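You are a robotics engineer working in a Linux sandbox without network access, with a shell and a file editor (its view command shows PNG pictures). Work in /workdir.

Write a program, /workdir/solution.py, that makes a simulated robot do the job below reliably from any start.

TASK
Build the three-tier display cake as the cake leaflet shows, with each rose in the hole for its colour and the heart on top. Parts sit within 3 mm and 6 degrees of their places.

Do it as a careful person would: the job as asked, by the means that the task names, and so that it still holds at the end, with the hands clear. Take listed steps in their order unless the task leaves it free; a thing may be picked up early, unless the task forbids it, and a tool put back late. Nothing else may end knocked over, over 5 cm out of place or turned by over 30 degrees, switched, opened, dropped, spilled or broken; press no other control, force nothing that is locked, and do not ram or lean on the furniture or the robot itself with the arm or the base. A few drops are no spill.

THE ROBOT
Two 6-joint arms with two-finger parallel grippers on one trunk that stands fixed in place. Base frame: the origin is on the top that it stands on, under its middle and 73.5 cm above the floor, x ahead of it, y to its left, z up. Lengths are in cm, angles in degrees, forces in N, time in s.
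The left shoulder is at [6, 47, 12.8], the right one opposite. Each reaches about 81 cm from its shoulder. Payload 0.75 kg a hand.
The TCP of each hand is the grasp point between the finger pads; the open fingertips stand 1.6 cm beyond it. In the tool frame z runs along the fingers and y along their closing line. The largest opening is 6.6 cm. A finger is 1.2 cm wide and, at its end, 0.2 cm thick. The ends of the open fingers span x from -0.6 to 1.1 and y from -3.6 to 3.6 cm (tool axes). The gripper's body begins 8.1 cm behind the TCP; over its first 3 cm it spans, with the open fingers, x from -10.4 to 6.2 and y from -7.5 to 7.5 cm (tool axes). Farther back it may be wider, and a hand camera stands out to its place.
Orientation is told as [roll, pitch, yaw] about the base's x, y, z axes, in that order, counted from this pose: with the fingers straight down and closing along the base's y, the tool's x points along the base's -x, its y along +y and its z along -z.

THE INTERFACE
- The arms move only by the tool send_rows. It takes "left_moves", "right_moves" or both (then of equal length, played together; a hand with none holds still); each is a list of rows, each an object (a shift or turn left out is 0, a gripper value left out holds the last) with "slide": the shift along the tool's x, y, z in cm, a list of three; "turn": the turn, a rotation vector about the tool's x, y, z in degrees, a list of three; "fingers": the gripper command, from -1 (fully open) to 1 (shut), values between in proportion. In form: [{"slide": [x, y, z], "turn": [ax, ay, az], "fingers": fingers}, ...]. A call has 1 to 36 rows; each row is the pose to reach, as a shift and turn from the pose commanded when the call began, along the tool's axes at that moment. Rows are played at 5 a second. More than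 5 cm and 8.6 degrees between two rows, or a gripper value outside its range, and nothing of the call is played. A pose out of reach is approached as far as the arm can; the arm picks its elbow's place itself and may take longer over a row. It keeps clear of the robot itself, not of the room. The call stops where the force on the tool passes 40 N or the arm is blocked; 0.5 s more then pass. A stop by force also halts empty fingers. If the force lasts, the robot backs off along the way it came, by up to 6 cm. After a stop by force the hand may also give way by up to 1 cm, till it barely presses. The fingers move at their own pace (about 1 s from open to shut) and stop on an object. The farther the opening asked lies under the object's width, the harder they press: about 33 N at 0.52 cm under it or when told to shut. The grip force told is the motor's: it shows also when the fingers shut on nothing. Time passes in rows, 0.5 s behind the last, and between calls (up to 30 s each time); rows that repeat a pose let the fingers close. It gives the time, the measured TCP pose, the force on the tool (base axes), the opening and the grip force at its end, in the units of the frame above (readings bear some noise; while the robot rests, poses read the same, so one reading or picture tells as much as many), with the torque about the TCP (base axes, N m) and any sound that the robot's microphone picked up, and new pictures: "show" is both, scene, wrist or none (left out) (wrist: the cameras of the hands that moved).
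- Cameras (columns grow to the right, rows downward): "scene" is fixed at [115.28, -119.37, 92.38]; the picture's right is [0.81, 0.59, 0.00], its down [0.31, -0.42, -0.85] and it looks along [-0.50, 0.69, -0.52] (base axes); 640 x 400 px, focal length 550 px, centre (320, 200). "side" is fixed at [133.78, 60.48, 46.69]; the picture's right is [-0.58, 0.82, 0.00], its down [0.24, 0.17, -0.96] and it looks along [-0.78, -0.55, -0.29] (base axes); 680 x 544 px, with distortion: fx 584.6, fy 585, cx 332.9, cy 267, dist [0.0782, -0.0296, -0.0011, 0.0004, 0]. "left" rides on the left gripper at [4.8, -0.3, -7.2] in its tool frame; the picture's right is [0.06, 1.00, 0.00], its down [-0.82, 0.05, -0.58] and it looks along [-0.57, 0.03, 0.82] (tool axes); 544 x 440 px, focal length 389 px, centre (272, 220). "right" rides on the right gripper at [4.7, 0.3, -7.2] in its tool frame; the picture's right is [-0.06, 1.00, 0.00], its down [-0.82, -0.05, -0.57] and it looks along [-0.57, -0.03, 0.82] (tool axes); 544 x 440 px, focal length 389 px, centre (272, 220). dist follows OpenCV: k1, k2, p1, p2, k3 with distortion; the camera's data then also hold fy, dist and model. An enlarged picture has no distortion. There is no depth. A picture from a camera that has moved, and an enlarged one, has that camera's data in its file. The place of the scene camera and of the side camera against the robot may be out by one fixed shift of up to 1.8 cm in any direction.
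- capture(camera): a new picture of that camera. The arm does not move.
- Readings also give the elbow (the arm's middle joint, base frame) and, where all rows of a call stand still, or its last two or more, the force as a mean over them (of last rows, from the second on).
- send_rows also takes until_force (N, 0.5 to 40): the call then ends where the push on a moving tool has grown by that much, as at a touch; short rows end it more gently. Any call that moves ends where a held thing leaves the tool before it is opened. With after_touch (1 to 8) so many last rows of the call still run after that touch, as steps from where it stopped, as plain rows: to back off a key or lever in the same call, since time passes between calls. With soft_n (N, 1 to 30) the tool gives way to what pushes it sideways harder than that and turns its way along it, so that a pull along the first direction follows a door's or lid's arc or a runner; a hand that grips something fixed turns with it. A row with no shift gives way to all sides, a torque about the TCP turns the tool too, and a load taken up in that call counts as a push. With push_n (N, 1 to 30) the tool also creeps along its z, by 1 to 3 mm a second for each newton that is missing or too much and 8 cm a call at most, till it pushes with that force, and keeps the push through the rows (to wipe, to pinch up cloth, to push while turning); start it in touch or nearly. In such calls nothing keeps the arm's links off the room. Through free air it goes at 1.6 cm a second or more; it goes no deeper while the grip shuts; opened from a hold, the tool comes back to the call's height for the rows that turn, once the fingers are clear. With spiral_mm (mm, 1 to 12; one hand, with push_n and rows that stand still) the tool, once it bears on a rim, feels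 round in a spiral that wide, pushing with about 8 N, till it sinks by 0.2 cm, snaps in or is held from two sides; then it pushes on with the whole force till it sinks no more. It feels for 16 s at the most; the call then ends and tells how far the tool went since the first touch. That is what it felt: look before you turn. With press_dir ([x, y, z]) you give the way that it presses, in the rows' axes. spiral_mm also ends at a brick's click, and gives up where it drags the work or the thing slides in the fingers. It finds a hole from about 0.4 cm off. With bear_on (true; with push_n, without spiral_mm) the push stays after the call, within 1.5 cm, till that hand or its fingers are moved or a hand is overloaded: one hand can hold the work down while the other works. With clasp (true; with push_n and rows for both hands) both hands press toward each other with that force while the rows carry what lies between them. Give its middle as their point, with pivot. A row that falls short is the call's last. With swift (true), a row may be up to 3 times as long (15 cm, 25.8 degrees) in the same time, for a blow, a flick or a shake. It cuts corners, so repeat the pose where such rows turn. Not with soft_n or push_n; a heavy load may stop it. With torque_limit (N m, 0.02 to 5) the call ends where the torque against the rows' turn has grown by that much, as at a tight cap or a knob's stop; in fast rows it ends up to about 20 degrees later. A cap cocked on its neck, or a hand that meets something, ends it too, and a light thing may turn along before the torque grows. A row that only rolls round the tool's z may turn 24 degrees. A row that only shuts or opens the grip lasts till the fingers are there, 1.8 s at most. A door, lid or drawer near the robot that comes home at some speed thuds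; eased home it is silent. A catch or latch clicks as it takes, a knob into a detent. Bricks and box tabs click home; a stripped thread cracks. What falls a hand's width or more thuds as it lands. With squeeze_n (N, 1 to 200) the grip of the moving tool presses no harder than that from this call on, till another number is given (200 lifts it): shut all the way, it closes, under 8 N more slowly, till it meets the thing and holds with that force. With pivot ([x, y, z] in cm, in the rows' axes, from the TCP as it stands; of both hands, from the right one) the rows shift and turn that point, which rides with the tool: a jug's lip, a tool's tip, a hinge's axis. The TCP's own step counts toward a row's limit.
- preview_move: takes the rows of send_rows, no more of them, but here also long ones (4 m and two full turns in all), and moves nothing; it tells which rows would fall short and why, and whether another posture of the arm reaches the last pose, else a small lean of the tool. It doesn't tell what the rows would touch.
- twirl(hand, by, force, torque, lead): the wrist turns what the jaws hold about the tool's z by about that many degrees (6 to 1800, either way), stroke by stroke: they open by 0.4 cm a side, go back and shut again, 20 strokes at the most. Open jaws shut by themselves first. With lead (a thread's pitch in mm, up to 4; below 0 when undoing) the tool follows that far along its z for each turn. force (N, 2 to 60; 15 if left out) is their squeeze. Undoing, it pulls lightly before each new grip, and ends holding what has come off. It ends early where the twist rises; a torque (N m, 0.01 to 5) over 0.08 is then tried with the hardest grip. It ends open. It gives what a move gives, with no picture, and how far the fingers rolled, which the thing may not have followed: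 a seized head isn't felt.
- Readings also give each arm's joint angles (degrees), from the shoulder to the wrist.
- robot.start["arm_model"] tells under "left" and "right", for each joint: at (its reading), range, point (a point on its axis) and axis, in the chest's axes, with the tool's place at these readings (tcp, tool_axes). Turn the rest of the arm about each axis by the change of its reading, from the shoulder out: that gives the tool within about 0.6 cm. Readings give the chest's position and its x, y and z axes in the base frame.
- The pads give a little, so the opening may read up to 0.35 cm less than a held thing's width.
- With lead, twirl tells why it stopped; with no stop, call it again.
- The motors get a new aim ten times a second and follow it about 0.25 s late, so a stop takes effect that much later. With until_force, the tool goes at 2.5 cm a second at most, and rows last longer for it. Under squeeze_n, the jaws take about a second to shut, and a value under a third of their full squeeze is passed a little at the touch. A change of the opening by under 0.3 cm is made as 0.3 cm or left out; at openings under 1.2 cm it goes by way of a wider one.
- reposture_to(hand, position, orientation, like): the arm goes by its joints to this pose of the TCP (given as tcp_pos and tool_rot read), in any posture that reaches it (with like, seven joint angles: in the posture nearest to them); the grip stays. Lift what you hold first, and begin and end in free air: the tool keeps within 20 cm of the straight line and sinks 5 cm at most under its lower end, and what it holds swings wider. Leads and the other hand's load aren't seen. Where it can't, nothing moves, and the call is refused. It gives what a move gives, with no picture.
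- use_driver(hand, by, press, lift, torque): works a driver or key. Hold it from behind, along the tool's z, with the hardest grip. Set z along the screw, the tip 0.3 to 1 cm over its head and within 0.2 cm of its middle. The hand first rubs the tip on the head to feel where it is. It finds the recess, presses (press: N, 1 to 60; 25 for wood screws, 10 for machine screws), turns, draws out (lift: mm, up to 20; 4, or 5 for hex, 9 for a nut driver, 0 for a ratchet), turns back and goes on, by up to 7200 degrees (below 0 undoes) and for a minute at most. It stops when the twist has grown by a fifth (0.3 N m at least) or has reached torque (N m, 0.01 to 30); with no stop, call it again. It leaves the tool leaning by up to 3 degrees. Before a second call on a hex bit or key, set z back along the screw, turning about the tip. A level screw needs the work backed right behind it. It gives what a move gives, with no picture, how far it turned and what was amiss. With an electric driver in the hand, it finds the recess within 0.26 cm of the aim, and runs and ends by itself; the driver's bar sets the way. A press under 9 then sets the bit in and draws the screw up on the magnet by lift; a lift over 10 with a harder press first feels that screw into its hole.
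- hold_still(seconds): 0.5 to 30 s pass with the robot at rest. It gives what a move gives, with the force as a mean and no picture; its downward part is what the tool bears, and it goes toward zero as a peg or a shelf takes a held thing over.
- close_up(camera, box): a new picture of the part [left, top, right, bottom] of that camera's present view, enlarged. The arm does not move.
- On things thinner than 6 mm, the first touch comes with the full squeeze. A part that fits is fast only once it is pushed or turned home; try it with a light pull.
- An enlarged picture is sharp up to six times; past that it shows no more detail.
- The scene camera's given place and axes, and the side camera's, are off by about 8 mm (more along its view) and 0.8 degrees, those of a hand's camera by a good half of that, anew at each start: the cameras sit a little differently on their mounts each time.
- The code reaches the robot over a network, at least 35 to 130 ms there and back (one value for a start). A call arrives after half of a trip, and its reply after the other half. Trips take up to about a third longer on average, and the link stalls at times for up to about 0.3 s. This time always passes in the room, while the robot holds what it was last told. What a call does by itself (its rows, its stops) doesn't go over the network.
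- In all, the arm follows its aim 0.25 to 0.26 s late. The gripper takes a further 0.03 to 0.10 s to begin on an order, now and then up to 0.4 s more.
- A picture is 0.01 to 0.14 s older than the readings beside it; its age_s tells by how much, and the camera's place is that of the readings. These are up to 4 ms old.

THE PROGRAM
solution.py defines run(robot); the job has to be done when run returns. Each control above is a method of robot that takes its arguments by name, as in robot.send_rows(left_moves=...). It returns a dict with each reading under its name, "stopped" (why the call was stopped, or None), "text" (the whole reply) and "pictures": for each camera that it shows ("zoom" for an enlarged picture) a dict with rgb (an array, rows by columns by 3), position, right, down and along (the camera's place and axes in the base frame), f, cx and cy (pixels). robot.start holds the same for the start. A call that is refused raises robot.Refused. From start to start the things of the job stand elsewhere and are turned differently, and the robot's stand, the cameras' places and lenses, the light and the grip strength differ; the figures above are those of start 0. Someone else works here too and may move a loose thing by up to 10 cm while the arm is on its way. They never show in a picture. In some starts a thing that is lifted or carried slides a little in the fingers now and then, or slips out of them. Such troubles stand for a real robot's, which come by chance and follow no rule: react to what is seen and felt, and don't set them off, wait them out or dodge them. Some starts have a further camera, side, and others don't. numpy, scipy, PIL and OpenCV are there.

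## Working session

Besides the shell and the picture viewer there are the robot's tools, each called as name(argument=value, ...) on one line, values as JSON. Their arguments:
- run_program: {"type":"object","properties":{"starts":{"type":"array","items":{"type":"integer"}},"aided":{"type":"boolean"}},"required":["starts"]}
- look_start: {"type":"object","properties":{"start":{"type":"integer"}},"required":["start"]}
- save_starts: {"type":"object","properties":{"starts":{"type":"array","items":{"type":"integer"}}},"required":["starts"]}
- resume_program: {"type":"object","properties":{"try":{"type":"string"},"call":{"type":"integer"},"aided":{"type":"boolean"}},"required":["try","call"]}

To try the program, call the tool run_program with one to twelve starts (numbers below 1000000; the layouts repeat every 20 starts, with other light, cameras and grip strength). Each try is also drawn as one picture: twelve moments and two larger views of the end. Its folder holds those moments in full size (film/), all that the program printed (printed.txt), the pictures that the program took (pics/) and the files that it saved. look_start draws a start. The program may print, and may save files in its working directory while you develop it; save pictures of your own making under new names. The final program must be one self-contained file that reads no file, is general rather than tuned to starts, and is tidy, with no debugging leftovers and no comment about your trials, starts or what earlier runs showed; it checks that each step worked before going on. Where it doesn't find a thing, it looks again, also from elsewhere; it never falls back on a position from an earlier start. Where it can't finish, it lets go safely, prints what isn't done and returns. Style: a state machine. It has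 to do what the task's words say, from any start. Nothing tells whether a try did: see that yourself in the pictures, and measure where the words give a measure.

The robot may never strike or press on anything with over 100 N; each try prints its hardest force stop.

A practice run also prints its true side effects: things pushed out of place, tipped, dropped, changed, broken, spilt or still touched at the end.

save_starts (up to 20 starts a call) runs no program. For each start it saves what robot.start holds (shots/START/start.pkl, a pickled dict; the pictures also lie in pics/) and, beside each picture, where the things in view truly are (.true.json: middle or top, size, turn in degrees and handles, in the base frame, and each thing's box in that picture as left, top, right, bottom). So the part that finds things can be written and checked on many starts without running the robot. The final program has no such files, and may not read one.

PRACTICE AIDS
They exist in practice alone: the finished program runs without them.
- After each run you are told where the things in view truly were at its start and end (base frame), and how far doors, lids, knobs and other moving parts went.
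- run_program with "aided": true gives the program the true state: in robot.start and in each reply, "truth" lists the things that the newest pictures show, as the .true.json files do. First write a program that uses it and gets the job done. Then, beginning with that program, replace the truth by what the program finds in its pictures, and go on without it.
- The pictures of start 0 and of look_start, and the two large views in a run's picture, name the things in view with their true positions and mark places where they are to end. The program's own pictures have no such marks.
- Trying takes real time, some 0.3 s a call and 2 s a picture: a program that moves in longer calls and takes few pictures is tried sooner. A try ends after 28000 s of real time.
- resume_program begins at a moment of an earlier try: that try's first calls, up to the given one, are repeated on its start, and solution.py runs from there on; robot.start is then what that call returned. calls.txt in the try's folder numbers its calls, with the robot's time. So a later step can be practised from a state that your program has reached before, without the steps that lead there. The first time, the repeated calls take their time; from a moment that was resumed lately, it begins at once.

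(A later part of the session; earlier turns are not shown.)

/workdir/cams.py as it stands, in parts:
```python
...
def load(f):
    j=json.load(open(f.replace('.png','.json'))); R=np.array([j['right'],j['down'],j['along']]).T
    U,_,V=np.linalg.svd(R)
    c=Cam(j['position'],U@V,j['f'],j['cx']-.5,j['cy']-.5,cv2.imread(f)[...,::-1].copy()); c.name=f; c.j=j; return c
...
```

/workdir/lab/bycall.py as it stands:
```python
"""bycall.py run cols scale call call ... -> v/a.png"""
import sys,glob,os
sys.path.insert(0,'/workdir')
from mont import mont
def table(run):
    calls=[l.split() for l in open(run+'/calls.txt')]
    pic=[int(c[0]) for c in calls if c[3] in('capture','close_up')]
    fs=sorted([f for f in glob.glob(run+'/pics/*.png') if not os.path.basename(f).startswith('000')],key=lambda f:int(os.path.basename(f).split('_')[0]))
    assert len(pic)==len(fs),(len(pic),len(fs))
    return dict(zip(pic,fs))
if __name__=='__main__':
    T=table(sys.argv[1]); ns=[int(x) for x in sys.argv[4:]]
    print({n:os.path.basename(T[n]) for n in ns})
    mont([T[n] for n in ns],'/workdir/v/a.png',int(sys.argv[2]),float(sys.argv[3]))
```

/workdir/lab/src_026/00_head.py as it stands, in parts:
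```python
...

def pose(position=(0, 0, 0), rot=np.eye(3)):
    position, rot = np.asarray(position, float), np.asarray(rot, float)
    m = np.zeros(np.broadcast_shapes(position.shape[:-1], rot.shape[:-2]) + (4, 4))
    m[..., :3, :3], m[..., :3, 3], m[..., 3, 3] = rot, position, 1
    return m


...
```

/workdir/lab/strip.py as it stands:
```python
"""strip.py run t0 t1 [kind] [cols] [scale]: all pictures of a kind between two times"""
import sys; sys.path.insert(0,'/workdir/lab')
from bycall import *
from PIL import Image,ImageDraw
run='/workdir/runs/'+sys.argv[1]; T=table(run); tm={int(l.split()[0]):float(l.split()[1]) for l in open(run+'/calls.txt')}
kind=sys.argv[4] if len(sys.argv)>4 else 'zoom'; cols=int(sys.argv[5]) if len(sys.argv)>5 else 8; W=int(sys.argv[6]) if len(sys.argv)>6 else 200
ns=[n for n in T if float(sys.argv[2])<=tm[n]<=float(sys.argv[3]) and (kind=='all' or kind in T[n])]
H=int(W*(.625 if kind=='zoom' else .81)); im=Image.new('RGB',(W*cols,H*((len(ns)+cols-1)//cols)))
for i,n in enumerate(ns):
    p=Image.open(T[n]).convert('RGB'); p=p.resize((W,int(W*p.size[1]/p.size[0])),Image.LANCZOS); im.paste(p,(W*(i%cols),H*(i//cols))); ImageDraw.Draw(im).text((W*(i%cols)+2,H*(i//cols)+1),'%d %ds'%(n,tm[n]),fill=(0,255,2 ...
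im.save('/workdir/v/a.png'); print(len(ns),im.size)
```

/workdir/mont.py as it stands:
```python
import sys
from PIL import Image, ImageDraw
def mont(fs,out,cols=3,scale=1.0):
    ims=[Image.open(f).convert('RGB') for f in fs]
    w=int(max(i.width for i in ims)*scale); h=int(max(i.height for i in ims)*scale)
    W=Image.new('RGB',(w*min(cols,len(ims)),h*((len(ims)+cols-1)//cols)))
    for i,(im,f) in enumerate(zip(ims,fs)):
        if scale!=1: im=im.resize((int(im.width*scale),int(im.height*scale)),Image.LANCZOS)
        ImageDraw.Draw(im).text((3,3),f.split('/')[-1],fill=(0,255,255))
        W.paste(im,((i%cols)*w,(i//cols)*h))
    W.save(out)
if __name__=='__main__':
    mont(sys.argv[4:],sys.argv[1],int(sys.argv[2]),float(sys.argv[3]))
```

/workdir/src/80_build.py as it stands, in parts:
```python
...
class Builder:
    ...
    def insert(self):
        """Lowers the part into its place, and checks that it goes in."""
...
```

View /workdir/v/a.png

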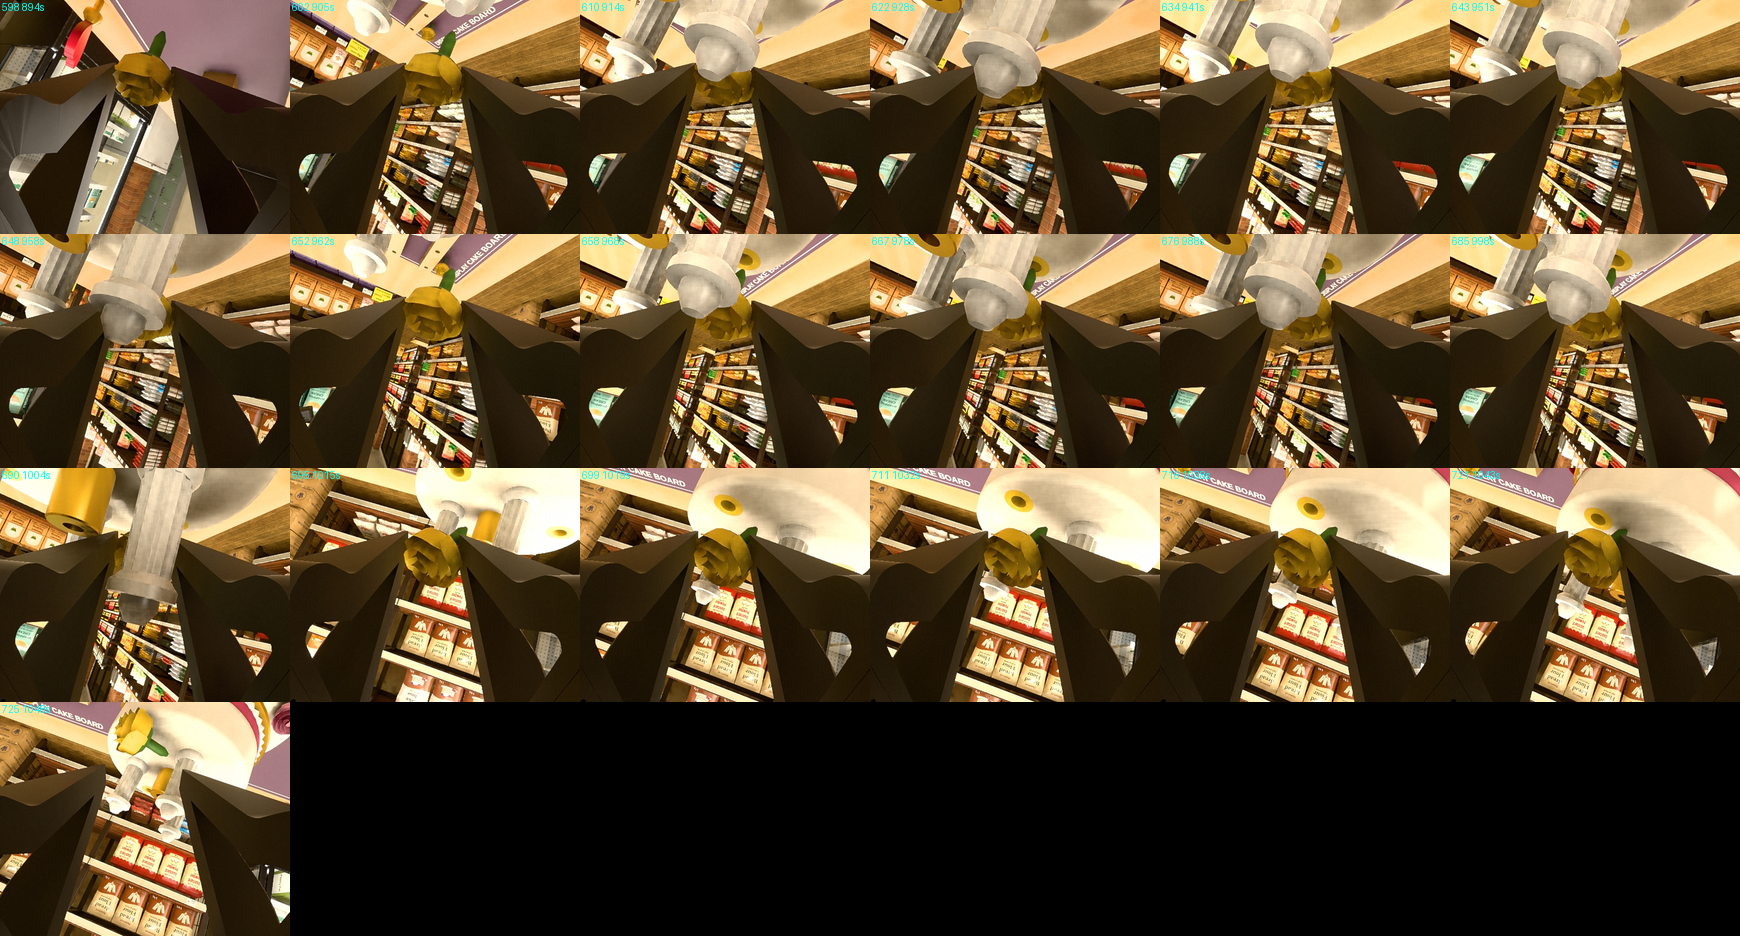

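```bash
cd /workdir && cat src/70_plan.py
```

```text
# ---------------------------------------------------------------------------------------------- places

SUNK = {"pillar": 1.8, "red": 1.67, "pink": 1.67, "yellow": 1.67, "heart": 1.76, "middle": 0.7, "top": 0.7}
PILLAR_RISE = 4.0  # from a tier's top to the feet of the next
SYMMETRY = {"heart": 2, "middle": 3, "top": 3}  # how many turns of a part about its axis fit its place
LYING = {"pillar": (90, 1.0), "heart": (97, 0.7), **dict.fromkeys(ROSES, (85, 1.25))}  # the axis' tilt, the middle's height
LEAFLET_STEPS = [("bottom", ("pillar",)), ("bottom", ("pink", "red")), ("bottom", ("middle",)), ("middle", ("pillar",)),
                 ("middle", ("yellow",)), ("middle", ("top",)), ("top", ("heart",))]


class Place(Thing):
    """Where a part of some kind can be put on a bearer.  `sunk` is how deep it goes in; at 0 it only lies there."""

    def __init__(self, kind, bearer, offset, sunk):
        super().__init__(bearer.at @ offset, bearer=bearer)
        self.kind, self.sunk, self.final = kind, sunk, bearer.kind in TIER_TOP
        self.key = bearer.kind, *offset[:2, 3].round()
        self.turns = SYMMETRY[kind] if kind in SYMMETRY and (self.final or not sunk) else len(SPINS)
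        self.drops = (0, 1.0) if kind in ROSES and self.final else (0,)  # a stem that is well in slides home by itself

    def filled(self):
        """A part as it will sit here."""
        part = Body(self.kind, self.at)
        part.seat = self
        return part

    def holds(self, body):
        """Whether a body sits in this place, as far as pictures can tell."""
        if body.kind != self.kind:
            return False
        at = inverse(self.at) @ body.at
        turned = wrap(bearing(at[:3, 0]), 360 / SYMMETRY[self.kind]) if self.kind in SYMMETRY else 0
        tilt_limit = 14 if self.kind in ROSES else 5
        middle = np.array([0, 0, 2.7]) if self.kind in ROSES else body.shape.middle
        return length(apply(at, middle) - middle) < 0.27 and angle_between(at[:3, 2], UP) < tilt_limit and abs(turned) < 6


@functools.cache
def places_on(tier, kind):
    """The places on a tier for a kind of part.  The heart faces the pink rose that is nearest to the board's front."""
    if kind == "heart":
        offsets = [pose(UP * (KNOB_TOP[tier.kind] - SUNK[kind]), spin(2, -120 * round(bearing(tier.at[:3, 0]) / 120)))]
    elif kind in TIER_TOP:
        offsets = [pose(UP * (TIER_TOP[tier.kind] + PILLAR_RISE))]
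    else:
        offsets = [pose(hole + UP * (TIER_TOP[tier.kind] - SUNK[kind])) for hole in HOLES[tier.kind][kind]]
    return [Place(kind, tier, offset, SUNK[kind]) for offset in offsets]


def resting_places(part, board, bodies):
    """Where a part can be put down to be taken anew: free bores of the racks first, then free spots to lie on."""
    kind, loose = part.kind, [body for body in bodies if body.kind not in ("table", "board")]

    def room(points):
        return np.min([body.distance(apply(board.at, points), 9) for body in loose], 0)

    if kind in SMALL_PARTS:
        bores = np.array([(x, y + offset, top) for x, y, _, _, top, radius, offsets in RACKS for offset in offsets
                          if (radius > 0.5) == (kind == "pillar")])
        for bore in bores[room(bores) > 2]:
            place = Place(kind, board, pose(bore - SUNK[kind] * UP), SUNK[kind])
            if part.failures[place.key] < 2:
                yield place
    shape = SHAPES[kind]
    spots = np.array(list(itertools.product(np.arange(-17, 19, 1.0), np.arange(-50, 51, 1.0), [0])))
    beyond = np.maximum(np.maximum(MAT_X[0] - spots[:, 0], spots[:, 0] - MAT_X[1]), np.abs(spots[:, 1]) - MAT_Y[1])
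    spots[:, 2] = np.where(beyond < 0, BOARD_TOP, 0)
    racks = np.min([length(np.maximum(np.abs(spots[:, :2] - (x, y)) - (wide, long), 0)) for x, y, wide, long, *_ in RACKS], 0)
    free = np.minimum.reduce([room(spots + UP), racks + 1, np.abs(beyond - 0.4) + 1]) - shape.radius
    free[apply(board.at, spots)[:, 0] > 62] = 0
    worth = np.minimum(free, 3) - 0.02 * np.abs(spots[:, 1]) - 0.5 * (beyond > 0)
    rest = pose(LYING[kind][1] * UP, spin(1, LYING[kind][0])) @ pose(-shape.middle) if kind in LYING else pose()
    for _ in range(14):
        best = np.where(free > 0.7, worth, -np.inf).argmax()
        if free[best] > 0.7:
            free[length(spots - spots[best]) < 7] = 0
            for angle in range(0, 360 if kind in SMALL_PARTS else 120, 30):
                place = Place(kind, board, pose(spots[best], spin(2, angle)) @ rest, 0)
                if part.bearer or length(place.middle - part.at[:3, 3]) > 1.5:
                    yield place


# ---------------------------------------------------------------------------------------------- grasps

PAD = np.array([0.45, 0, 1.0])  # where the fingers are to bear on a part, in the tool's axes
SPINS = np.arange(0, 360, 10)
TILTS = (-112, -100, -80, -66, -57, -54, -45, -35, -20, 0, 15, 27, 36, 43, 50, 56, 62, 68, 75, 82, 90, 105, 112, 120, 140, 160)
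FOOT_TILTS = (-160, -140, -112, -100, -90, 90, 105, 120, 140, 160)
FINGER_ROOM = 0.3  # the least between each open finger and the part
STAND_OFF = 4.5  # how far the hand keeps from a grasp before and after it
FINGER_GAP, HAND_GAP = 0.3, 1.3  # the gaps to other things that count as one unit of safety
BALL_EXCESS = 0.3  # how far the balls stand out over the hand that they cover


@dataclasses.dataclass
class Grip:
    """A way to pinch a part about a centre (y, z), with the closing line leaning out of the part's level.

    The hand can turn about that line (tilts) and about the part's axis (spins).  The pads lie `short` of the centre.
    """

    centre: tuple
    width: float
    worth: float = 0
    lean: float = 0
    short: float = 0
    spins: tuple = tuple(SPINS)
    tilts: tuple = TILTS
    stagger: float = 0  # shifts the spins from one tilt to the next, so that a narrow gap isn't missed
    trust: float = 1  # scales the safety, so that a weak hold is used only where there is no room for a better one

    def tools(self, tilt):
        """The tool's poses in the part's axes, for all spins."""
        pad = pose([-self.short * np.sign(tilt), *self.centre], spin(0, self.lean) @ tool_rot(0, tilt))
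        return pose(rot=spin(2, SPINS + self.stagger * tilt)) @ pad @ pose(-PAD)


ROSE_GRIPS = [Grip((0, 2.9), 2.6), *(Grip((0, 2.7), 2.6, -0.5, lean, tilts=TILTS[3:19]) for lean in (20, -20)),
              *(Grip((0, 2.6), 2.6, -0.8, lean, tilts=range(52, 64), stagger=2.5) for lean in (42, -42)),
              *(Grip((0, 1.85), 3.7, -0.7, lean, tilts=(90,)) for lean in (90, -90)),
              Grip((0, 0.85), 0.56, short=0.2, tilts=FOOT_TILTS, trust=0.2)]
GRIPS = {
    "pillar": [Grip((0, 3.5), 1.8, 0.2), Grip((0, 4.2), 1.8), Grip((0, 3.85), 1.5, short=0.4, trust=0.3),
               Grip((0, 5.65), 2.0, short=0.4, trust=0.3), Grip((0, 0.85), 1.15, short=0.3, tilts=FOOT_TILTS, trust=0.3)],
    "heart": [Grip((0, 4.4), 0.62, 0.3, spins=(90, 270)), Grip((0, 4.9), 4.5, 0.1, spins=(0, 180)),
              Grip((0, 4.9), 4.5, 0, 0, 0.45, (0, 180)), Grip((0, 0.85), 0.56, short=0.2, tilts=FOOT_TILTS, trust=0.15),
              *(Grip((0.56 * side, 4.44), 3.8, -0.3, 45 * side, 0.45, (0, 180)) for side in (1, -1))],
    "middle": [Grip((0, 6.4), 1.74, tilts=TILTS[9:19])], "top": [Grip((0, 5.8), 1.74, tilts=TILTS[9:19])],
    **dict.fromkeys(ROSES, ROSE_GRIPS)}


class Grasps:
    """The ways to hold a kind of part: a table of tool poses in the part's axes, by grip and tilt and then by spin."""

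    def __init__(self, kind):
        rows = [(grip, tilt) for grip in GRIPS[kind] for tilt in grip.tilts]
        self.kind, self.widths = kind, np.array([grip.width for grip, _ in rows])
        self.tools = np.array([grip.tools(tilt) for grip, tilt in rows])
        self.allowed = np.array([np.isin(SPINS, grip.spins) for grip, _ in rows])
        self.trust = np.array([grip.trust for grip, _ in rows])[:, None]
        self.worth = np.array([grip.worth - 0.006 * abs(tilt - 48) for grip, tilt in rows])[:, None]

    def safety(self, arm, at, bodies, allowed=True):
        """For each grasp on a part at a pose how safe the arm's posture is; 1 is ample, under 0 it can't be."""
        tools = at @ self.tools
        result = np.where(allowed, spare_travel(arm.joints_for(tools)), -1)
        for width in np.unique(self.widths):
            some = (result > 0) & (self.widths == width)[:, None]
            if some.any():
                result[some] = tool_safety(arm, tools[some], width + 2 * FINGER_ROOM, bodies, Body(self.kind, at))
        return result

    def at_rest(self, arm, at, bodies):
        """For each grasp how safely the part can be picked up from a pose."""
        return self.safety(arm, at, bodies, self.allowed) * self.trust

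    def at_place(self, arm, place, bodies):
        """For each grasp how safely the part can be put in a place, at the best of its turns there."""
        table = np.max([self.safety(arm, raised(place.at, drop * UP), bodies) - 0.1 * drop for drop in place.drops], 0)
        return np.max([np.roll(table, shift, 1) for shift in range(0, len(SPINS), len(SPINS) // place.turns)], 0)

    def best(self, *tables):
        """The index of the best grasp for all of the tables, and its least safety."""
        least = np.min(tables, 0)
        merit = np.minimum(least, 1.2) + 0.1 * np.sum(tables, 0) + self.worth * np.clip(least, 0, 1)
        index = np.unravel_index(merit.argmax(), merit.shape)
        return index, least[index]


grasps_of = functools.cache(Grasps)


def tool_safety(arm, tools, opening, bodies, part):
    """How safe the arm is at tool poses where its open fingers stand about a part."""
    q = arm.joints_for(tools)
    result = np.minimum(spare_travel(q), spare_travel(arm.joints_for(raised(tools, 2 * UP))) + 0.5).clip(None, 2)
    some = result > 0
    result[some] = np.minimum(result[some], finger_clearance(tools[some], opening, bodies, 2 * FINGER_GAP) / FINGER_GAP)
    some = result > 0
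    result[some] = np.minimum(result[some], hand_safety(arm.balls(q[some], opening), bodies + [part]))
    return result


def hand_safety(balls, bodies):
    """How safe sets of balls are among the bodies.  If there is no other way, they may graze what stands firm."""
    firm = [body for body in bodies if body.kind in ("table", "board", "bottom")]
    to_firm, to_rest = ((clearance(balls, some, 2 * HAND_GAP) + BALL_EXCESS) / HAND_GAP for some in (firm, set(bodies) - set(firm)))
    return np.minimum(to_rest, np.maximum(to_firm, 0.1 + 0.3 * to_firm))


# ---------------------------------------------------------------------------------------------- planning

@dataclasses.dataclass
class Transfer:
    """A part that an arm is to take by a grasp (an index into the table) and put in a place."""

    arm: Arm
    part: Body
    place: Place
    grasp: tuple
    safety: float

    def __lt__(self, other):
        return self.safety < other.safety

    @property
    def tool(self):
        """The tool's pose in the part's axes."""
        return grasps_of(self.part.kind).tools[self.grasp]

    @property
    def width(self):
        return grasps_of(self.part.kind).widths[self.grasp[0]]


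class Planner:
    """Chooses transfers among bodies as they lie now, or as they will lie later."""

    def __init__(self, arms, board, bodies):
        self.arms, self.board, self.bodies = arms, board, bodies
        self.loose = [body for body in bodies if body.kind in SUNK and not body.seat]
        self.picking, self.placing = functools.cache(self.picking), functools.cache(self.placing)

    def others(self, part):
        return [body for body in self.bodies if body is not part]

    def picking(self, arm, part):
        table = grasps_of(part.kind).at_rest(arm, part.at, self.others(part))
        return np.minimum(table, 2 - 0.35 * part.failures[arm.side])

    def placing(self, arm, place):
        middle = apply(place.at, SHAPES[place.kind].middle)
        return grasps_of(place.kind).at_place(arm, place, [body for body in self.bodies if length(body.middle - middle) > 1.5])

    def is_blocked(self, part, place):
        """Whether another loose part lies where this one is to go."""
        balls = moved_balls(raised(place.at, place.sunk * UP), body_balls(part.kind))
        return clearance(balls[None], set(self.loose) - {part}, 1)[0] < 0.3

    def direct(self, part, place):
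        """The safest way to bring a part to a place in one go."""
        best, free = grasps_of(part.kind).best, not self.is_blocked(part, place)
        return max(Transfer(arm, part, place, *best(self.picking(arm, part), free * self.placing(arm, place))) for arm in self.arms)

    def amended(self, transfer, tool):
        """The transfer by the best of the grasps that are like a pose of the tool."""
        arm, part, grasps = transfer.arm, transfer.part, grasps_of(transfer.part.kind)
        apart = length(turn_of((inverse(tool) @ part.at @ grasps.tools)[..., :3, :3].reshape(-1, 3, 3))).reshape(grasps.allowed.shape)
        like = grasps.allowed & (apart < 15) & (grasps.widths == transfer.width)[:, None]
        picking = np.minimum(grasps.safety(arm, part.at, self.others(part), like), 1.3) * (1 - apart.clip(0, 15) / 40)
        return Transfer(arm, part, transfer.place, *grasps.best(picking, self.placing(arm, transfer.place).clip(0.05)))

    def allotted(self, parts, places):
        """Direct transfers that fill the places with parts of their kinds, shared out so that all are safest."""
        transfers = []
        for kind in sorted({place.kind for place in places}):
            table = [[self.direct(part, place) for place in places if place.kind == kind] for part in parts if part.kind == kind]
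            if table:
                costs = [[-min(max(t.safety, 0), 1) ** 0.5 - 0.01 * t.safety for t in row] for row in table]
                transfers += [table[row][column] for row, column in zip(*linear_sum_assignment(costs))]
        return transfers

    def urgency(self, transfer, places):
        """How hard the transfer would be once the other places are filled."""
        grasps = grasps_of(transfer.part.kind)
        filled = self.others(transfer.part) + [place.filled() for place in places if place is not transfer.place]
        later = grasps.best(self.picking(transfer.arm, transfer.part), grasps.at_place(transfer.arm, transfer.place, filled))
        return 0.01 * length(transfer.place.middle - transfer.arm.shoulder) - min(later[1], 1)

    def aside(self, part, onward=lambda rest: 1.0, enough=1.0, later=()):
        """The safest transfer to a resting place, or None.  `onward` tells how safely the part can go on from there."""
        grasps, others, best = grasps_of(part.kind), self.others(part), None
        takers = [arm for arm in self.arms if self.picking(arm, part).max() > 0]
        ease = min(max(self.picking(arm, part).max() for arm in self.arms) / 1.15, 1)
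        for rest in resting_places(part, self.board, others + list(later)) if takers else ():
            first = max(Transfer(arm, part, rest, *grasps.best(self.picking(arm, part) / ease, grasps.at_place(arm, rest, others)))
                        for arm in takers)
            if first.safety > (best.safety if best else 0):
                first.safety = min(first.safety, onward(rest))
                best = first if first.safety > (best.safety if best else 0) else best
            if best and best.safety >= enough:
                break
        return best and dataclasses.replace(best, safety=min(best.safety, self.picking(best.arm, part)[best.grasp]))

    def detour(self, part, place, then):
        """A transfer to a resting place from which the part can go on to its place, among the bodies of a later plan."""
        grasps, later = grasps_of(part.kind), then.others(part)
        givers = [arm for arm in self.arms if then.placing(arm, place).max() > 0]

        def onward(rest):
            return max(grasps.best(grasps.at_rest(arm, rest.at, later), then.placing(arm, place))[1] for arm in givers)

        return givers and self.aside(part, onward, min(1, max(then.placing(arm, place).max() for arm in givers) - 0.1), later)

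    def clearing(self, parts, places):
        """A transfer that takes a loose part out of the way between the other parts and their places, or None."""
        for other in self.loose:
            rest = [part for part in parts if part is not other]
            if any(length(thing.middle - other.middle) < other.radius + 9 for thing in rest + places):
                then = Planner(self.arms, self.board, self.others(other))
                if any(transfer.safety > 0.35 for transfer in then.allotted(rest, places)) and (transfer := self.aside(other)):
                    return transfer
        return None

    def choose(self, parts, places):
        """The next transfer toward filling the places, or None."""
        transfers, indirect = self.allotted(parts, places), None
        for needed in (0.7, 0.35, 0.02) if transfers else ():
            if safe := [transfer for transfer in transfers if transfer.safety >= needed]:
                return max(safe, key=lambda transfer: self.urgency(transfer, places))
            if indirect is None:
                pairs = {part: place for part in parts for place in places if place.kind == part.kind}
                pairs |= {transfer.part: transfer.place for transfer in transfers}
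                indirect = [self.detour(part, place, self) for part, place in pairs.items() if not self.is_blocked(part, place)]
                indirect = [transfer for transfer in indirect + [self.clearing(parts, places)] if transfer]
            if indirect and max(indirect).safety >= max(needed, max(transfers).safety + np.clip(max(transfers).safety, 0, 0.2)):
                return max(indirect)
        return None

    def foresee(self, steps, tiers):
        """A transfer that fetches a part early which the growing cake would put out of reach, or None.

        `steps` are the leaflet's steps that are left, `tiers` the tiers that are in the cake.
        """
        cake, tiers = [body for body in self.bodies if body not in self.loose], dict(tiers)
        for index, (tier, kinds) in enumerate(steps):
            places = [place for kind in kinds for place in places_on(tiers[tier], kind)]
            later = {kind for _, others in steps[index + 1:] for kind in others} - set(kinds)
            then = Planner(self.arms, self.board, cake + [part for part in self.loose if part.kind in later])
            for transfer in then.allotted(self.loose, places) if index else ():
                detour = transfer.safety < 0.6 and self.detour(transfer.part, transfer.place, then)
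                if detour and detour.safety > max(transfer.safety + np.clip(transfer.safety, 0, 0.25), 0.02):
                    return detour
            placed = [place.filled() for place in places]
            cake, tiers = cake + placed, tiers | {body.kind: body for body in placed}
        return None

    def set_down(self, arm, places):
        """The first of some places in which the arm can put what it holds, or else the safest: the part's pose there."""
        part, best = arm.held, (0, None)
        for place in places:
            turns = pose(rot=spin(2, np.arange(place.turns) * 360 / place.turns))
            poses = np.concatenate([raised(place.at, drop * UP) @ turns for drop in place.drops])
            tools = poses @ inverse(part.offset)
            safety = tool_safety(arm, tools, arm.opening + 2 * FINGER_ROOM, self.others(part), Body(part.kind, place.at))
            merit = np.minimum(safety, 1.3) - 0.2 * np.repeat(place.drops, place.turns)
            index = (merit - 0.002 * np.abs(arm.joints_for(tools) - arm.q).max(1)).argmax()
            if safety[index] > best[0]:
                best = safety[index], Thing(poses[index], bearer=place)
            if best[0] > (0.02 if place.final else 0.6):
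                break
        return best[1]


def widest_opening(tool, width, bodies):
    """The opening that leaves the fingers as much room to a part between them as to the things about it."""
    rooms = np.array([1.0, 0.8, 0.65, 0.5, 0.4, FINGER_ROOM])
    gaps = [min(finger_clearance(tool[None], width + 2 * room, bodies, 2)[0],
                clearance(moved_balls(tool[None], carriage_balls(width + 2 * room)), bodies, 2)[0] + BALL_EXCESS) for room in rooms]
    return min(width + 2 * rooms[(np.minimum(rooms, gaps) + 0.25 * rooms).argmax()], FULL_OPENING)


def way_out(arm, tool, bodies):
    """The freest straight way for the open hand from a pose, between back along the fingers and upward."""
    ways = unit([UP * share - tool[:3, 2] * (1 - share) for share in (0, 0.3, 0.6, 1)])
    merits = []
    for way in ways:
        tools = np.array([raised(tool, way * far) for far in (0.7, 1.4, 2.2, 3.2, STAND_OFF)])
        q = arm.joints_for(tools)
        merits.append(min(finger_clearance(tools, arm.opening_asked, bodies, 0.5).min(), spare_travel(q).min(),
                          clearance(arm.balls(q, arm.opening_asked), bodies, 1.5).min() / 3) - 0.03 * len(merits))
    return ways[np.argmax(merits)]


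def viewpoints(arm, point, away, elevations, other_eye, bodies, screens):
    """Joints, clear of the bodies, at which the hand's camera sees a point past the screens; the nearest come first."""
    count = 1500
    outward = (spin(2, RANDOM.uniform(0, 360, count)) @ spin(1, 90 - RANDOM.uniform(*elevations, count)))[..., 2]
    eyes = point + outward * RANDOM.uniform(away, 1.25 * away, (count, 1))
    roll = np.where(RANDOM.random(count) < 0.6, RANDOM.normal(0, 20, count), RANDOM.uniform(-180, 180, count))
    rot = tool_rot(bearing(-outward), angle_between(outward, UP), roll) @ spin(1, 27)
    tools = pose(eyes - rot @ CAMERA_IN_TOOL, rot)
    q = arm.joints_for(tools)
    good = (spare_travel(q) > 1) & (np.abs(q[:, 3]) < 125) & (np.abs(tools[:, :2, 3] - [50, 0]) < [28, 60]).all(1)
    good &= np.abs(outward @ unit(other_eye - point)) < 0.87
    good[good] = arm.gaps(q[good], bodies, 3) > 2.8
    sight = np.linspace(point + 4 * outward[good], eyes[good], 12, axis=1)
    good[good] = clearance(np.pad(sight, ((0, 0), (0, 0), (0, 1))), screens, 1) > 0.8
    return sorted(q[good][:12], key=lambda joints: np.abs(joints - arm.q).max())
```

```bash
cd /workdir && python3 lab/strip.py 035_start383 1090 1290 zoom 9 190
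```

```text
10 (1710, 236)
```

View /workdir/v/a.png

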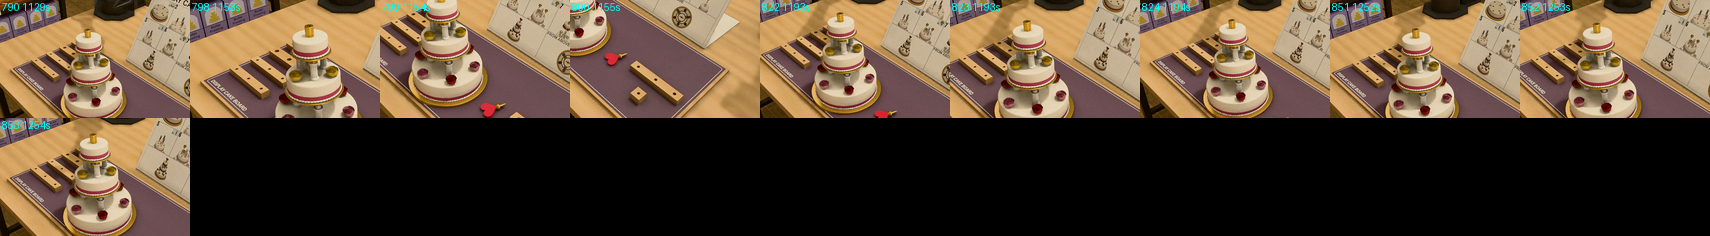

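```bash
cd /workdir && python3 lab/strip.py 035_start383 985 1085 all 6 290;  awk '$2>985 && $2<1085 {printf "%s:%d:%s ", $1,$2,substr($4,1,3)}' runs/035_start383/calls.txt
```

```text
30 (1740, 1170)
709:985:sen 710:986:sen 711:987:sen 712:989:sen 713:990:sen 714:990:cap 715:990:cap 716:990:clo 717:993:sen 718:993:cap 719:993:cap 720:993:clo 721:997:sen 722:999:sen 723:999:cap 724:999:cap 725:999:clo 726:1000:clo 727:1006:sen 728:1009:sen 729:1009:cap 730:1011:sen 731:1011:cap 732:1015:sen 733:1019:sen 734:1019:cap 735:1021:sen 736:1021:cap 737:1027:clo 738:1028:clo 739:1028:clo 740:1035:sen 741:1037:sen 742:1038:cap 743:1039:sen 744:1039:cap 745:1041:sen 746:1041:cap 747:1044:sen 748:1044:cap 749:1046:sen 750:1046:cap 751:1050:sen 752:1052:sen 753:1052:cap 754:1055:sen 755:1055:cap 756:1057:sen 757:1057:cap 758:1059:sen 759:1059:cap 760:1062:sen 761:1062:cap 762:1072:clo 763:1072:clo 764:1073:clo 765:1079:sen 766:1084:sen 
```

View /workdir/v/a.png

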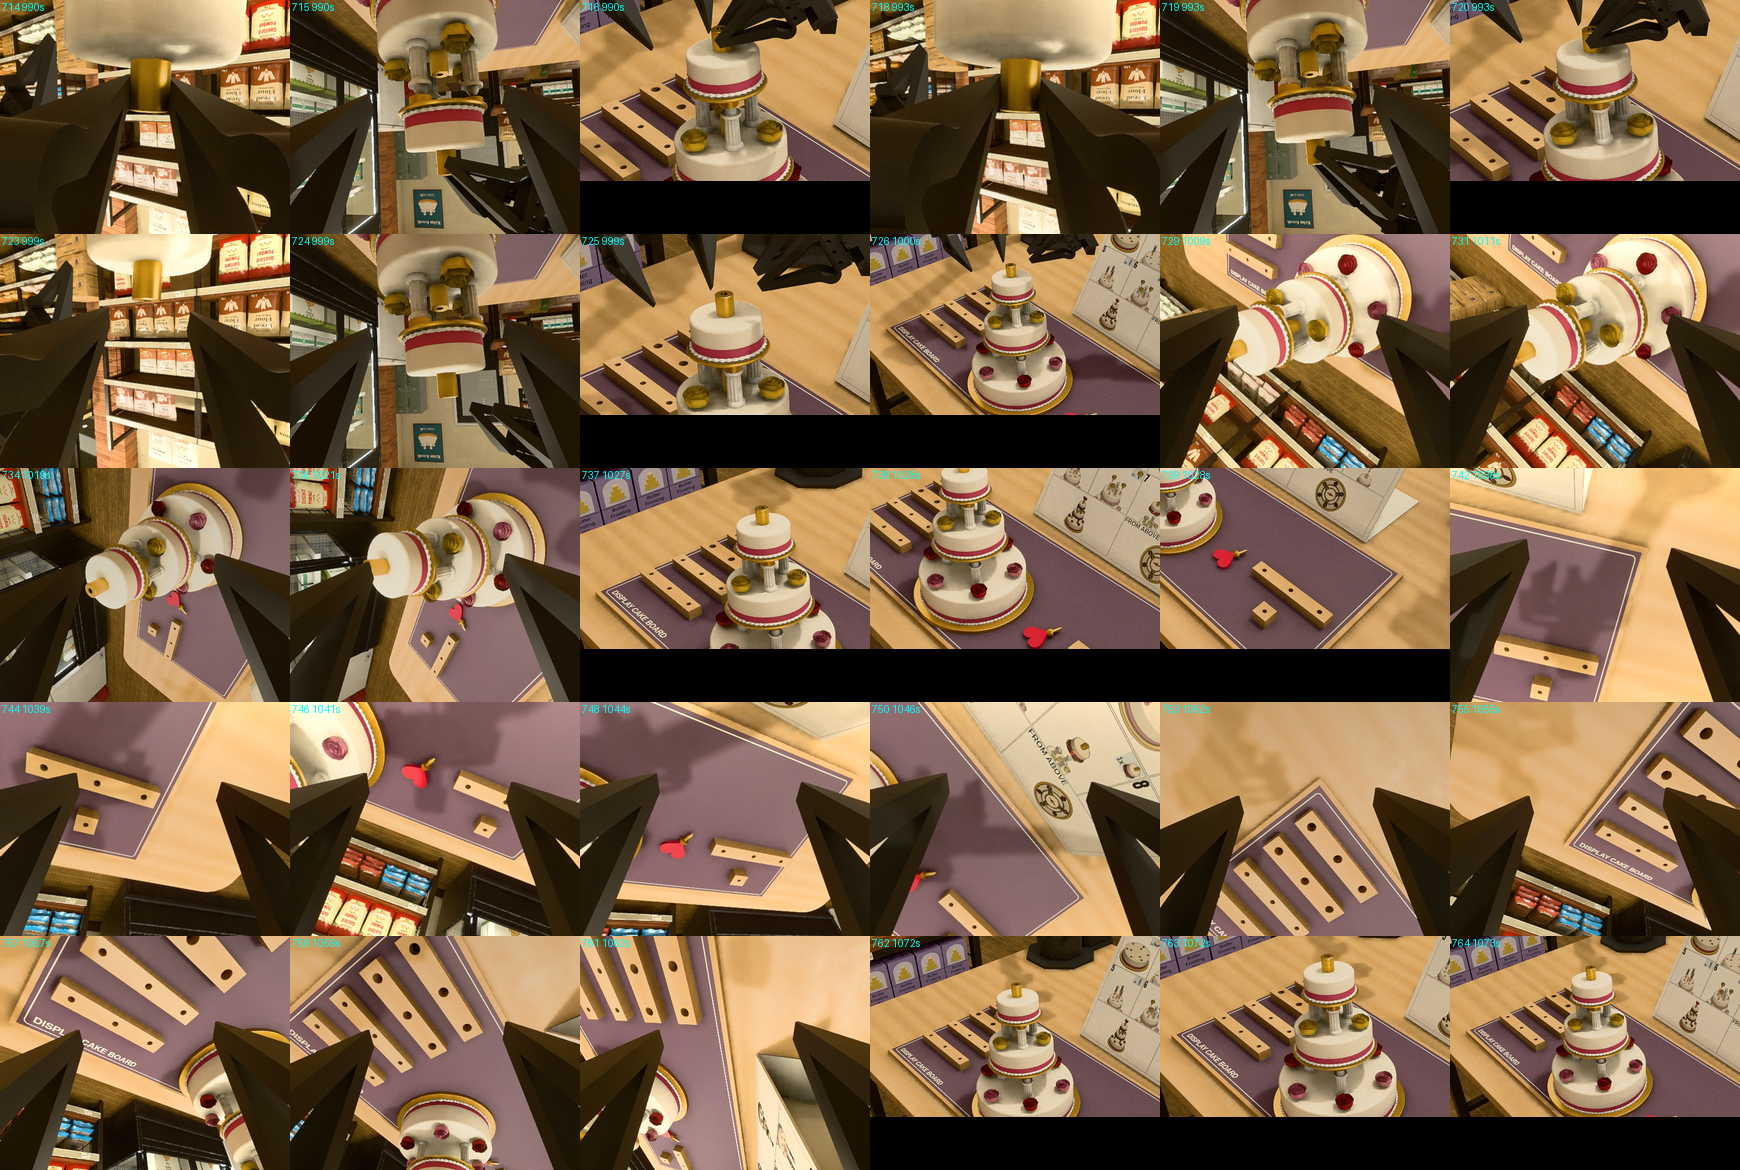

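```bash
cd /workdir && awk '$2>905 && $2<994 {printf "%s:%d:%s ", $1,$2,substr($4,1,3)}' runs/035_start383/calls.txt; python3 lab/strip.py 035_start383 920 1000 right 4 430
```

```text
635:908:sen 636:908:cap 637:908:clo 638:910:sen 639:910:cap 640:910:clo 641:912:sen 642:913:sen 643:914:sen 644:917:sen 645:919:sen 646:919:cap 647:919:clo 648:925:sen 649:926:sen 650:930:sen 651:931:cap 652:931:cap 653:931:clo 654:933:sen 655:934:sen 656:935:cap 657:935:cap 658:935:clo 659:937:sen 660:937:cap 661:938:cap 662:938:clo 663:940:sen 664:940:cap 665:940:cap 666:940:clo 667:942:sen 668:944:sen 669:945:sen 670:946:sen 671:947:sen 672:948:sen 673:949:sen 674:951:sen 675:952:sen 676:953:sen 677:953:cap 678:953:cap 679:953:clo 680:955:sen 681:957:sen 682:958:sen 683:959:sen 684:960:sen 685:961:sen 686:962:sen 687:964:sen 688:965:sen 689:965:cap 690:965:cap 691:965:clo 692:967:sen 693:968:sen 694:970:sen 695:971:sen 696:972:sen 697:973:sen 698:974:sen 699:976:sen 700:977:sen 701:978:sen 702:978:cap 703:978:cap 704:978:clo 705:980:sen 706:982:sen 707:983:sen 708:984:sen 709:985:sen 710:986:sen 711:987:sen 712:989:sen 713:990:sen 714:990:cap 715:990:cap 716:990:clo 717:993:sen 718:993:cap 719:993:cap 720:993:clo 10 (1720, 1044)
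```

View /workdir/v/a.png

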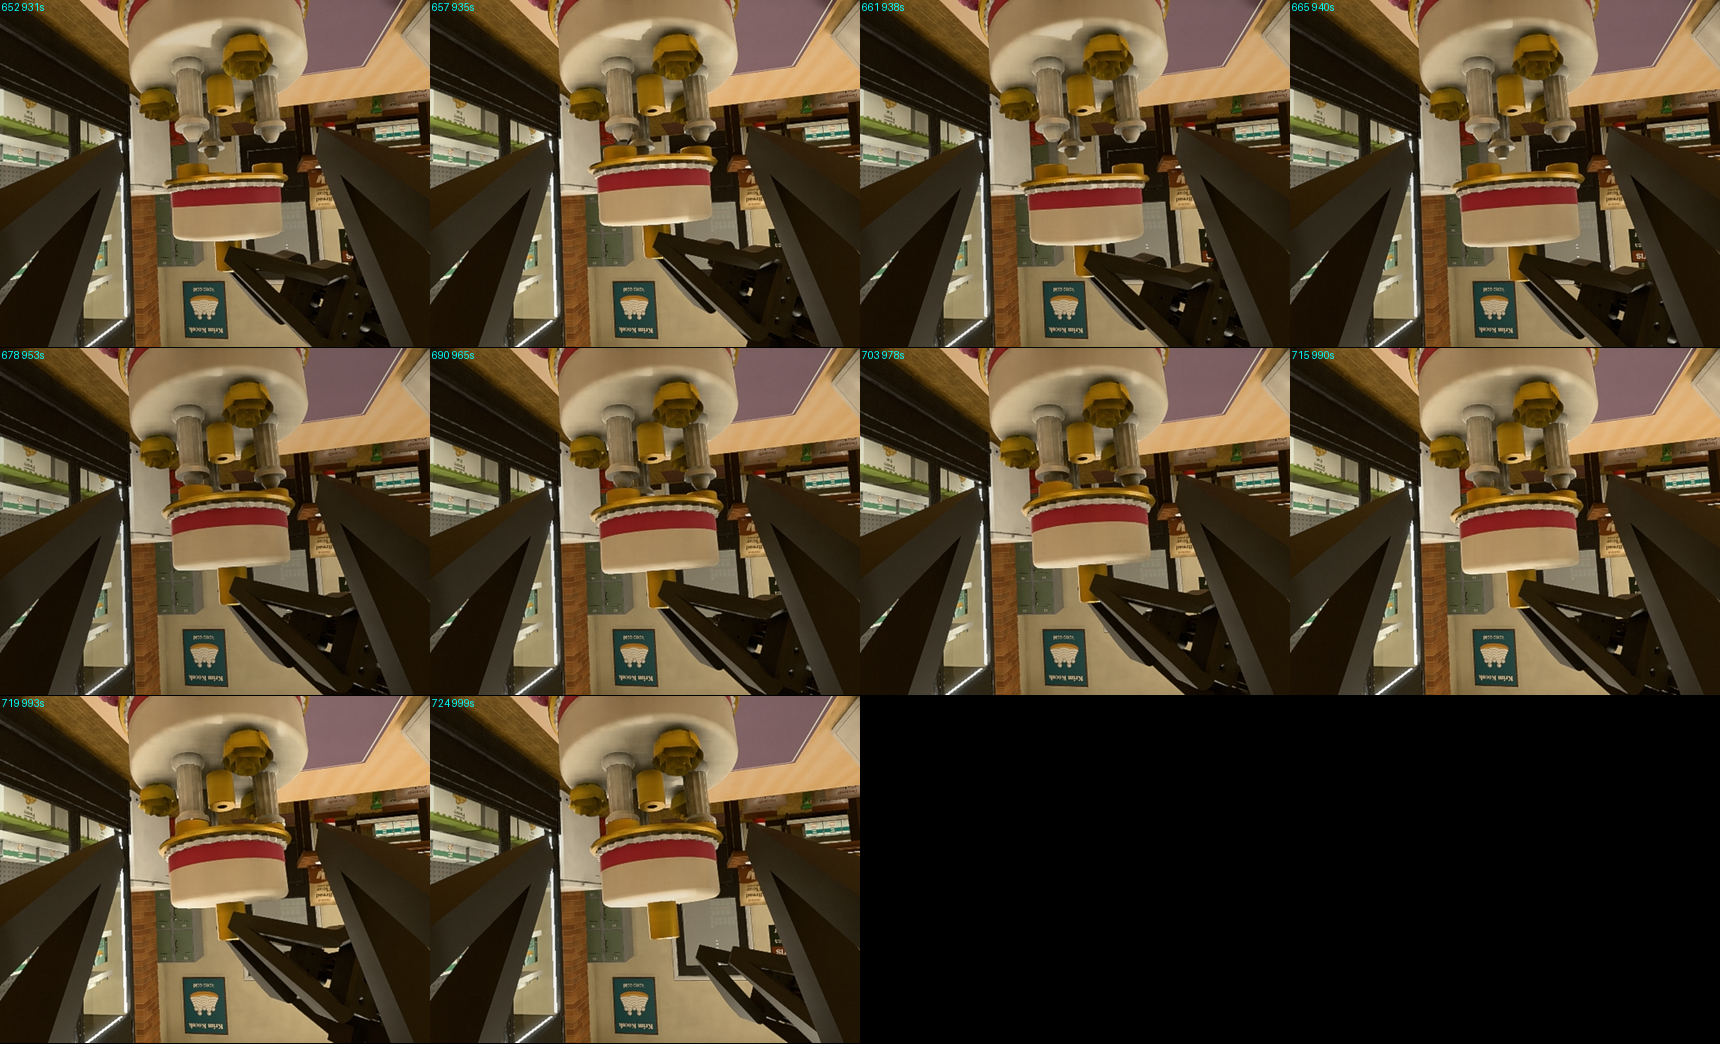

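```bash
cd /workdir && python3 lab/strip.py 035_start383 660 900 zoom 9 195
```

```text
37 (1755, 605)
```

View /workdir/v/a.png

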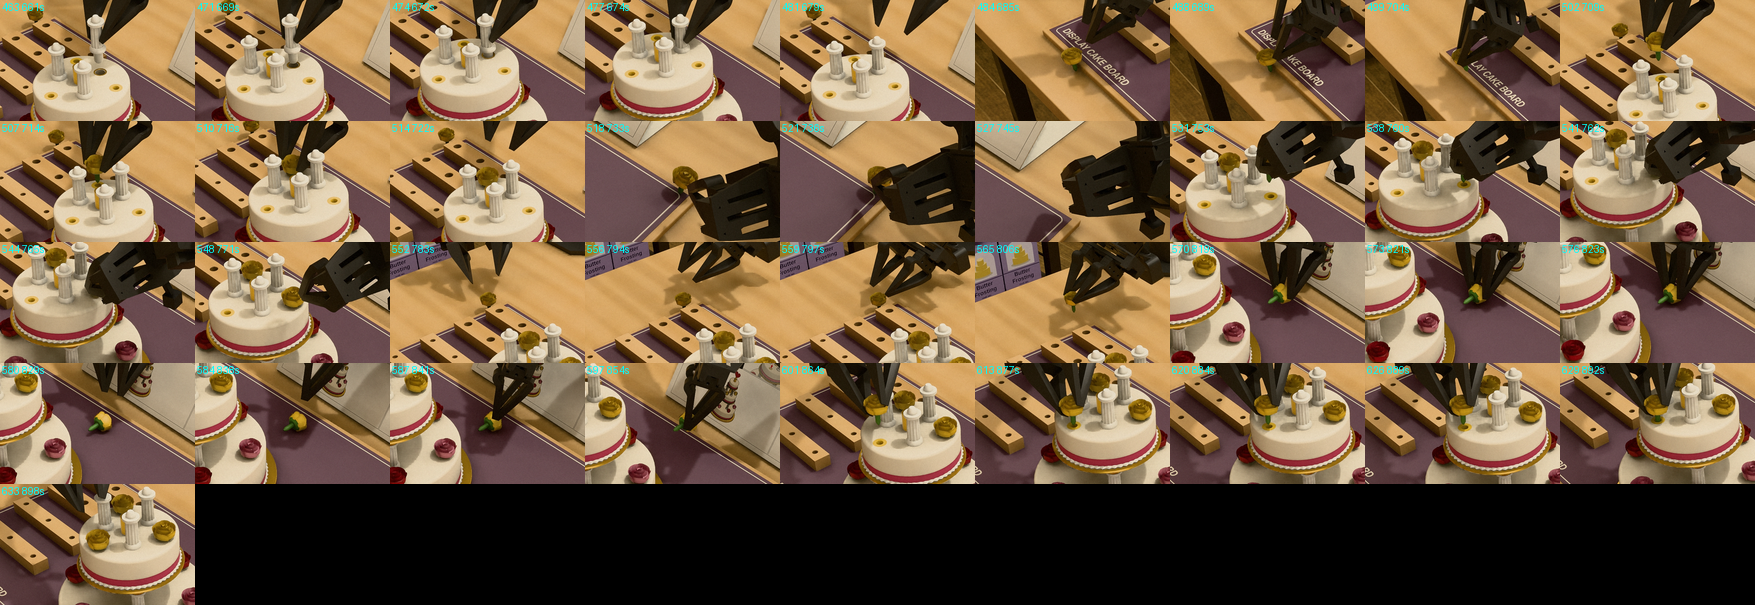

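```bash
cd /workdir && cat > lab/same.py <<'E'
"""same.py run x y z half cols W call...: the same region of the scene camera in several zoom pictures"""
import sys,json; sys.path.insert(0,'/workdir/lab')
from bycall import *
import numpy as np,cv2
run='/workdir/runs/'+sys.argv[1]; T=table(run); P=np.array(sys.argv[2:5],float); half=float(sys.argv[5]); cols=int(sys.argv[6]); W=int(sys.argv[7]); ims=[]
for n in map(int,sys.argv[8:]):
    j=json.load(open(T[n][:-4]+'.json')); d=P-j['position']; z=d@j['along']; u=j['cx']+j['f']*(d@j['right'])/z; v=j['cy']+j['f']*(d@j['down'])/z; s=W/(2*half*j['f']/z)
    im=cv2.warpAffine(cv2.imread(T[n]),np.array([[s,0,W/2-s*u],[0,s,W/2-s*v]]),(W,W),flags=cv2.INTER_CUBIC)
    for k in(1,2,3): im[k*W//4,::4]=im[::4,k*W//4]=(255,255,0)
    cv2.putText(im,str(n),(3,14),0,.5,(255,255,0)); ims.append(im)
while len(ims)%cols: ims.append(ims[0]*0)
cv2.imwrite('/workdir/v/a.png',np.vstack([np.hstack(ims[i:i+cols]) for i in range(0,len(ims),cols)]))
E
awk '$2>520 && $2<662 && $4=="close_up" {printf "%s:%d ", $1,$2}' runs/035_start383/calls.txt; python3 lab/same.py 035_start383 57.4 0.5 14 9 6 290 477 510 531 541 544 548 601 613 620 626 629 633
```

```text
369:521 374:527 379:543 384:548 390:558 394:568 399:572 403:576 406:578 410:584 415:595 418:598 427:610 430:616 436:622 439:624 442:626 446:632 450:642 453:644 459:653 463:661 
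```

View /workdir/v/a.png

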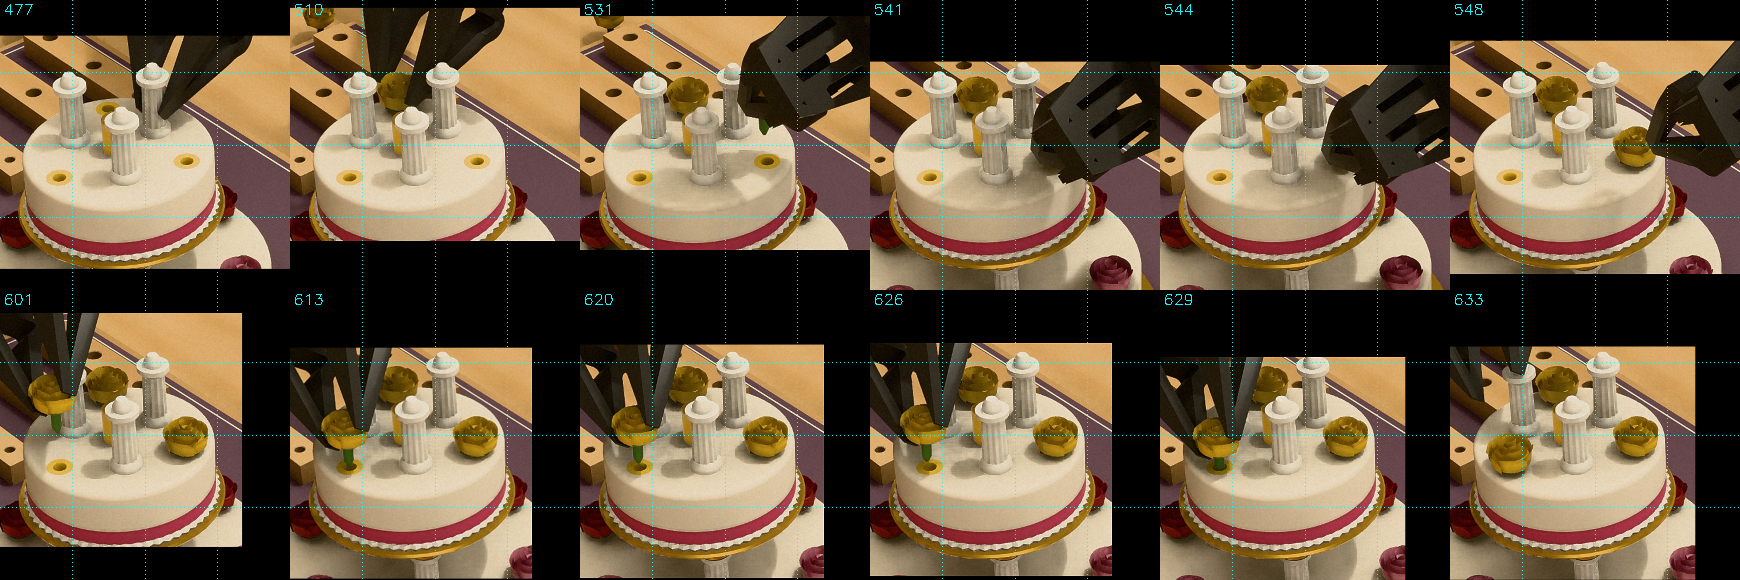

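```bash
cd /workdir && awk '$2>440 && $2<530 && $4=="close_up" {printf "%s:%d ", $1,$2}' runs/035_start383/calls.txt; python3 lab/same.py 035_start383 57.4 0.5 14 9 6 290 369 374 403 410 446 477 633 653 658 720 725 726
```

```text
310:443 313:450 316:455 319:458 324:466 327:471 330:474 338:482 341:485 345:490 348:497 351:500 356:507 361:516 365:518 369:521 374:527 
```

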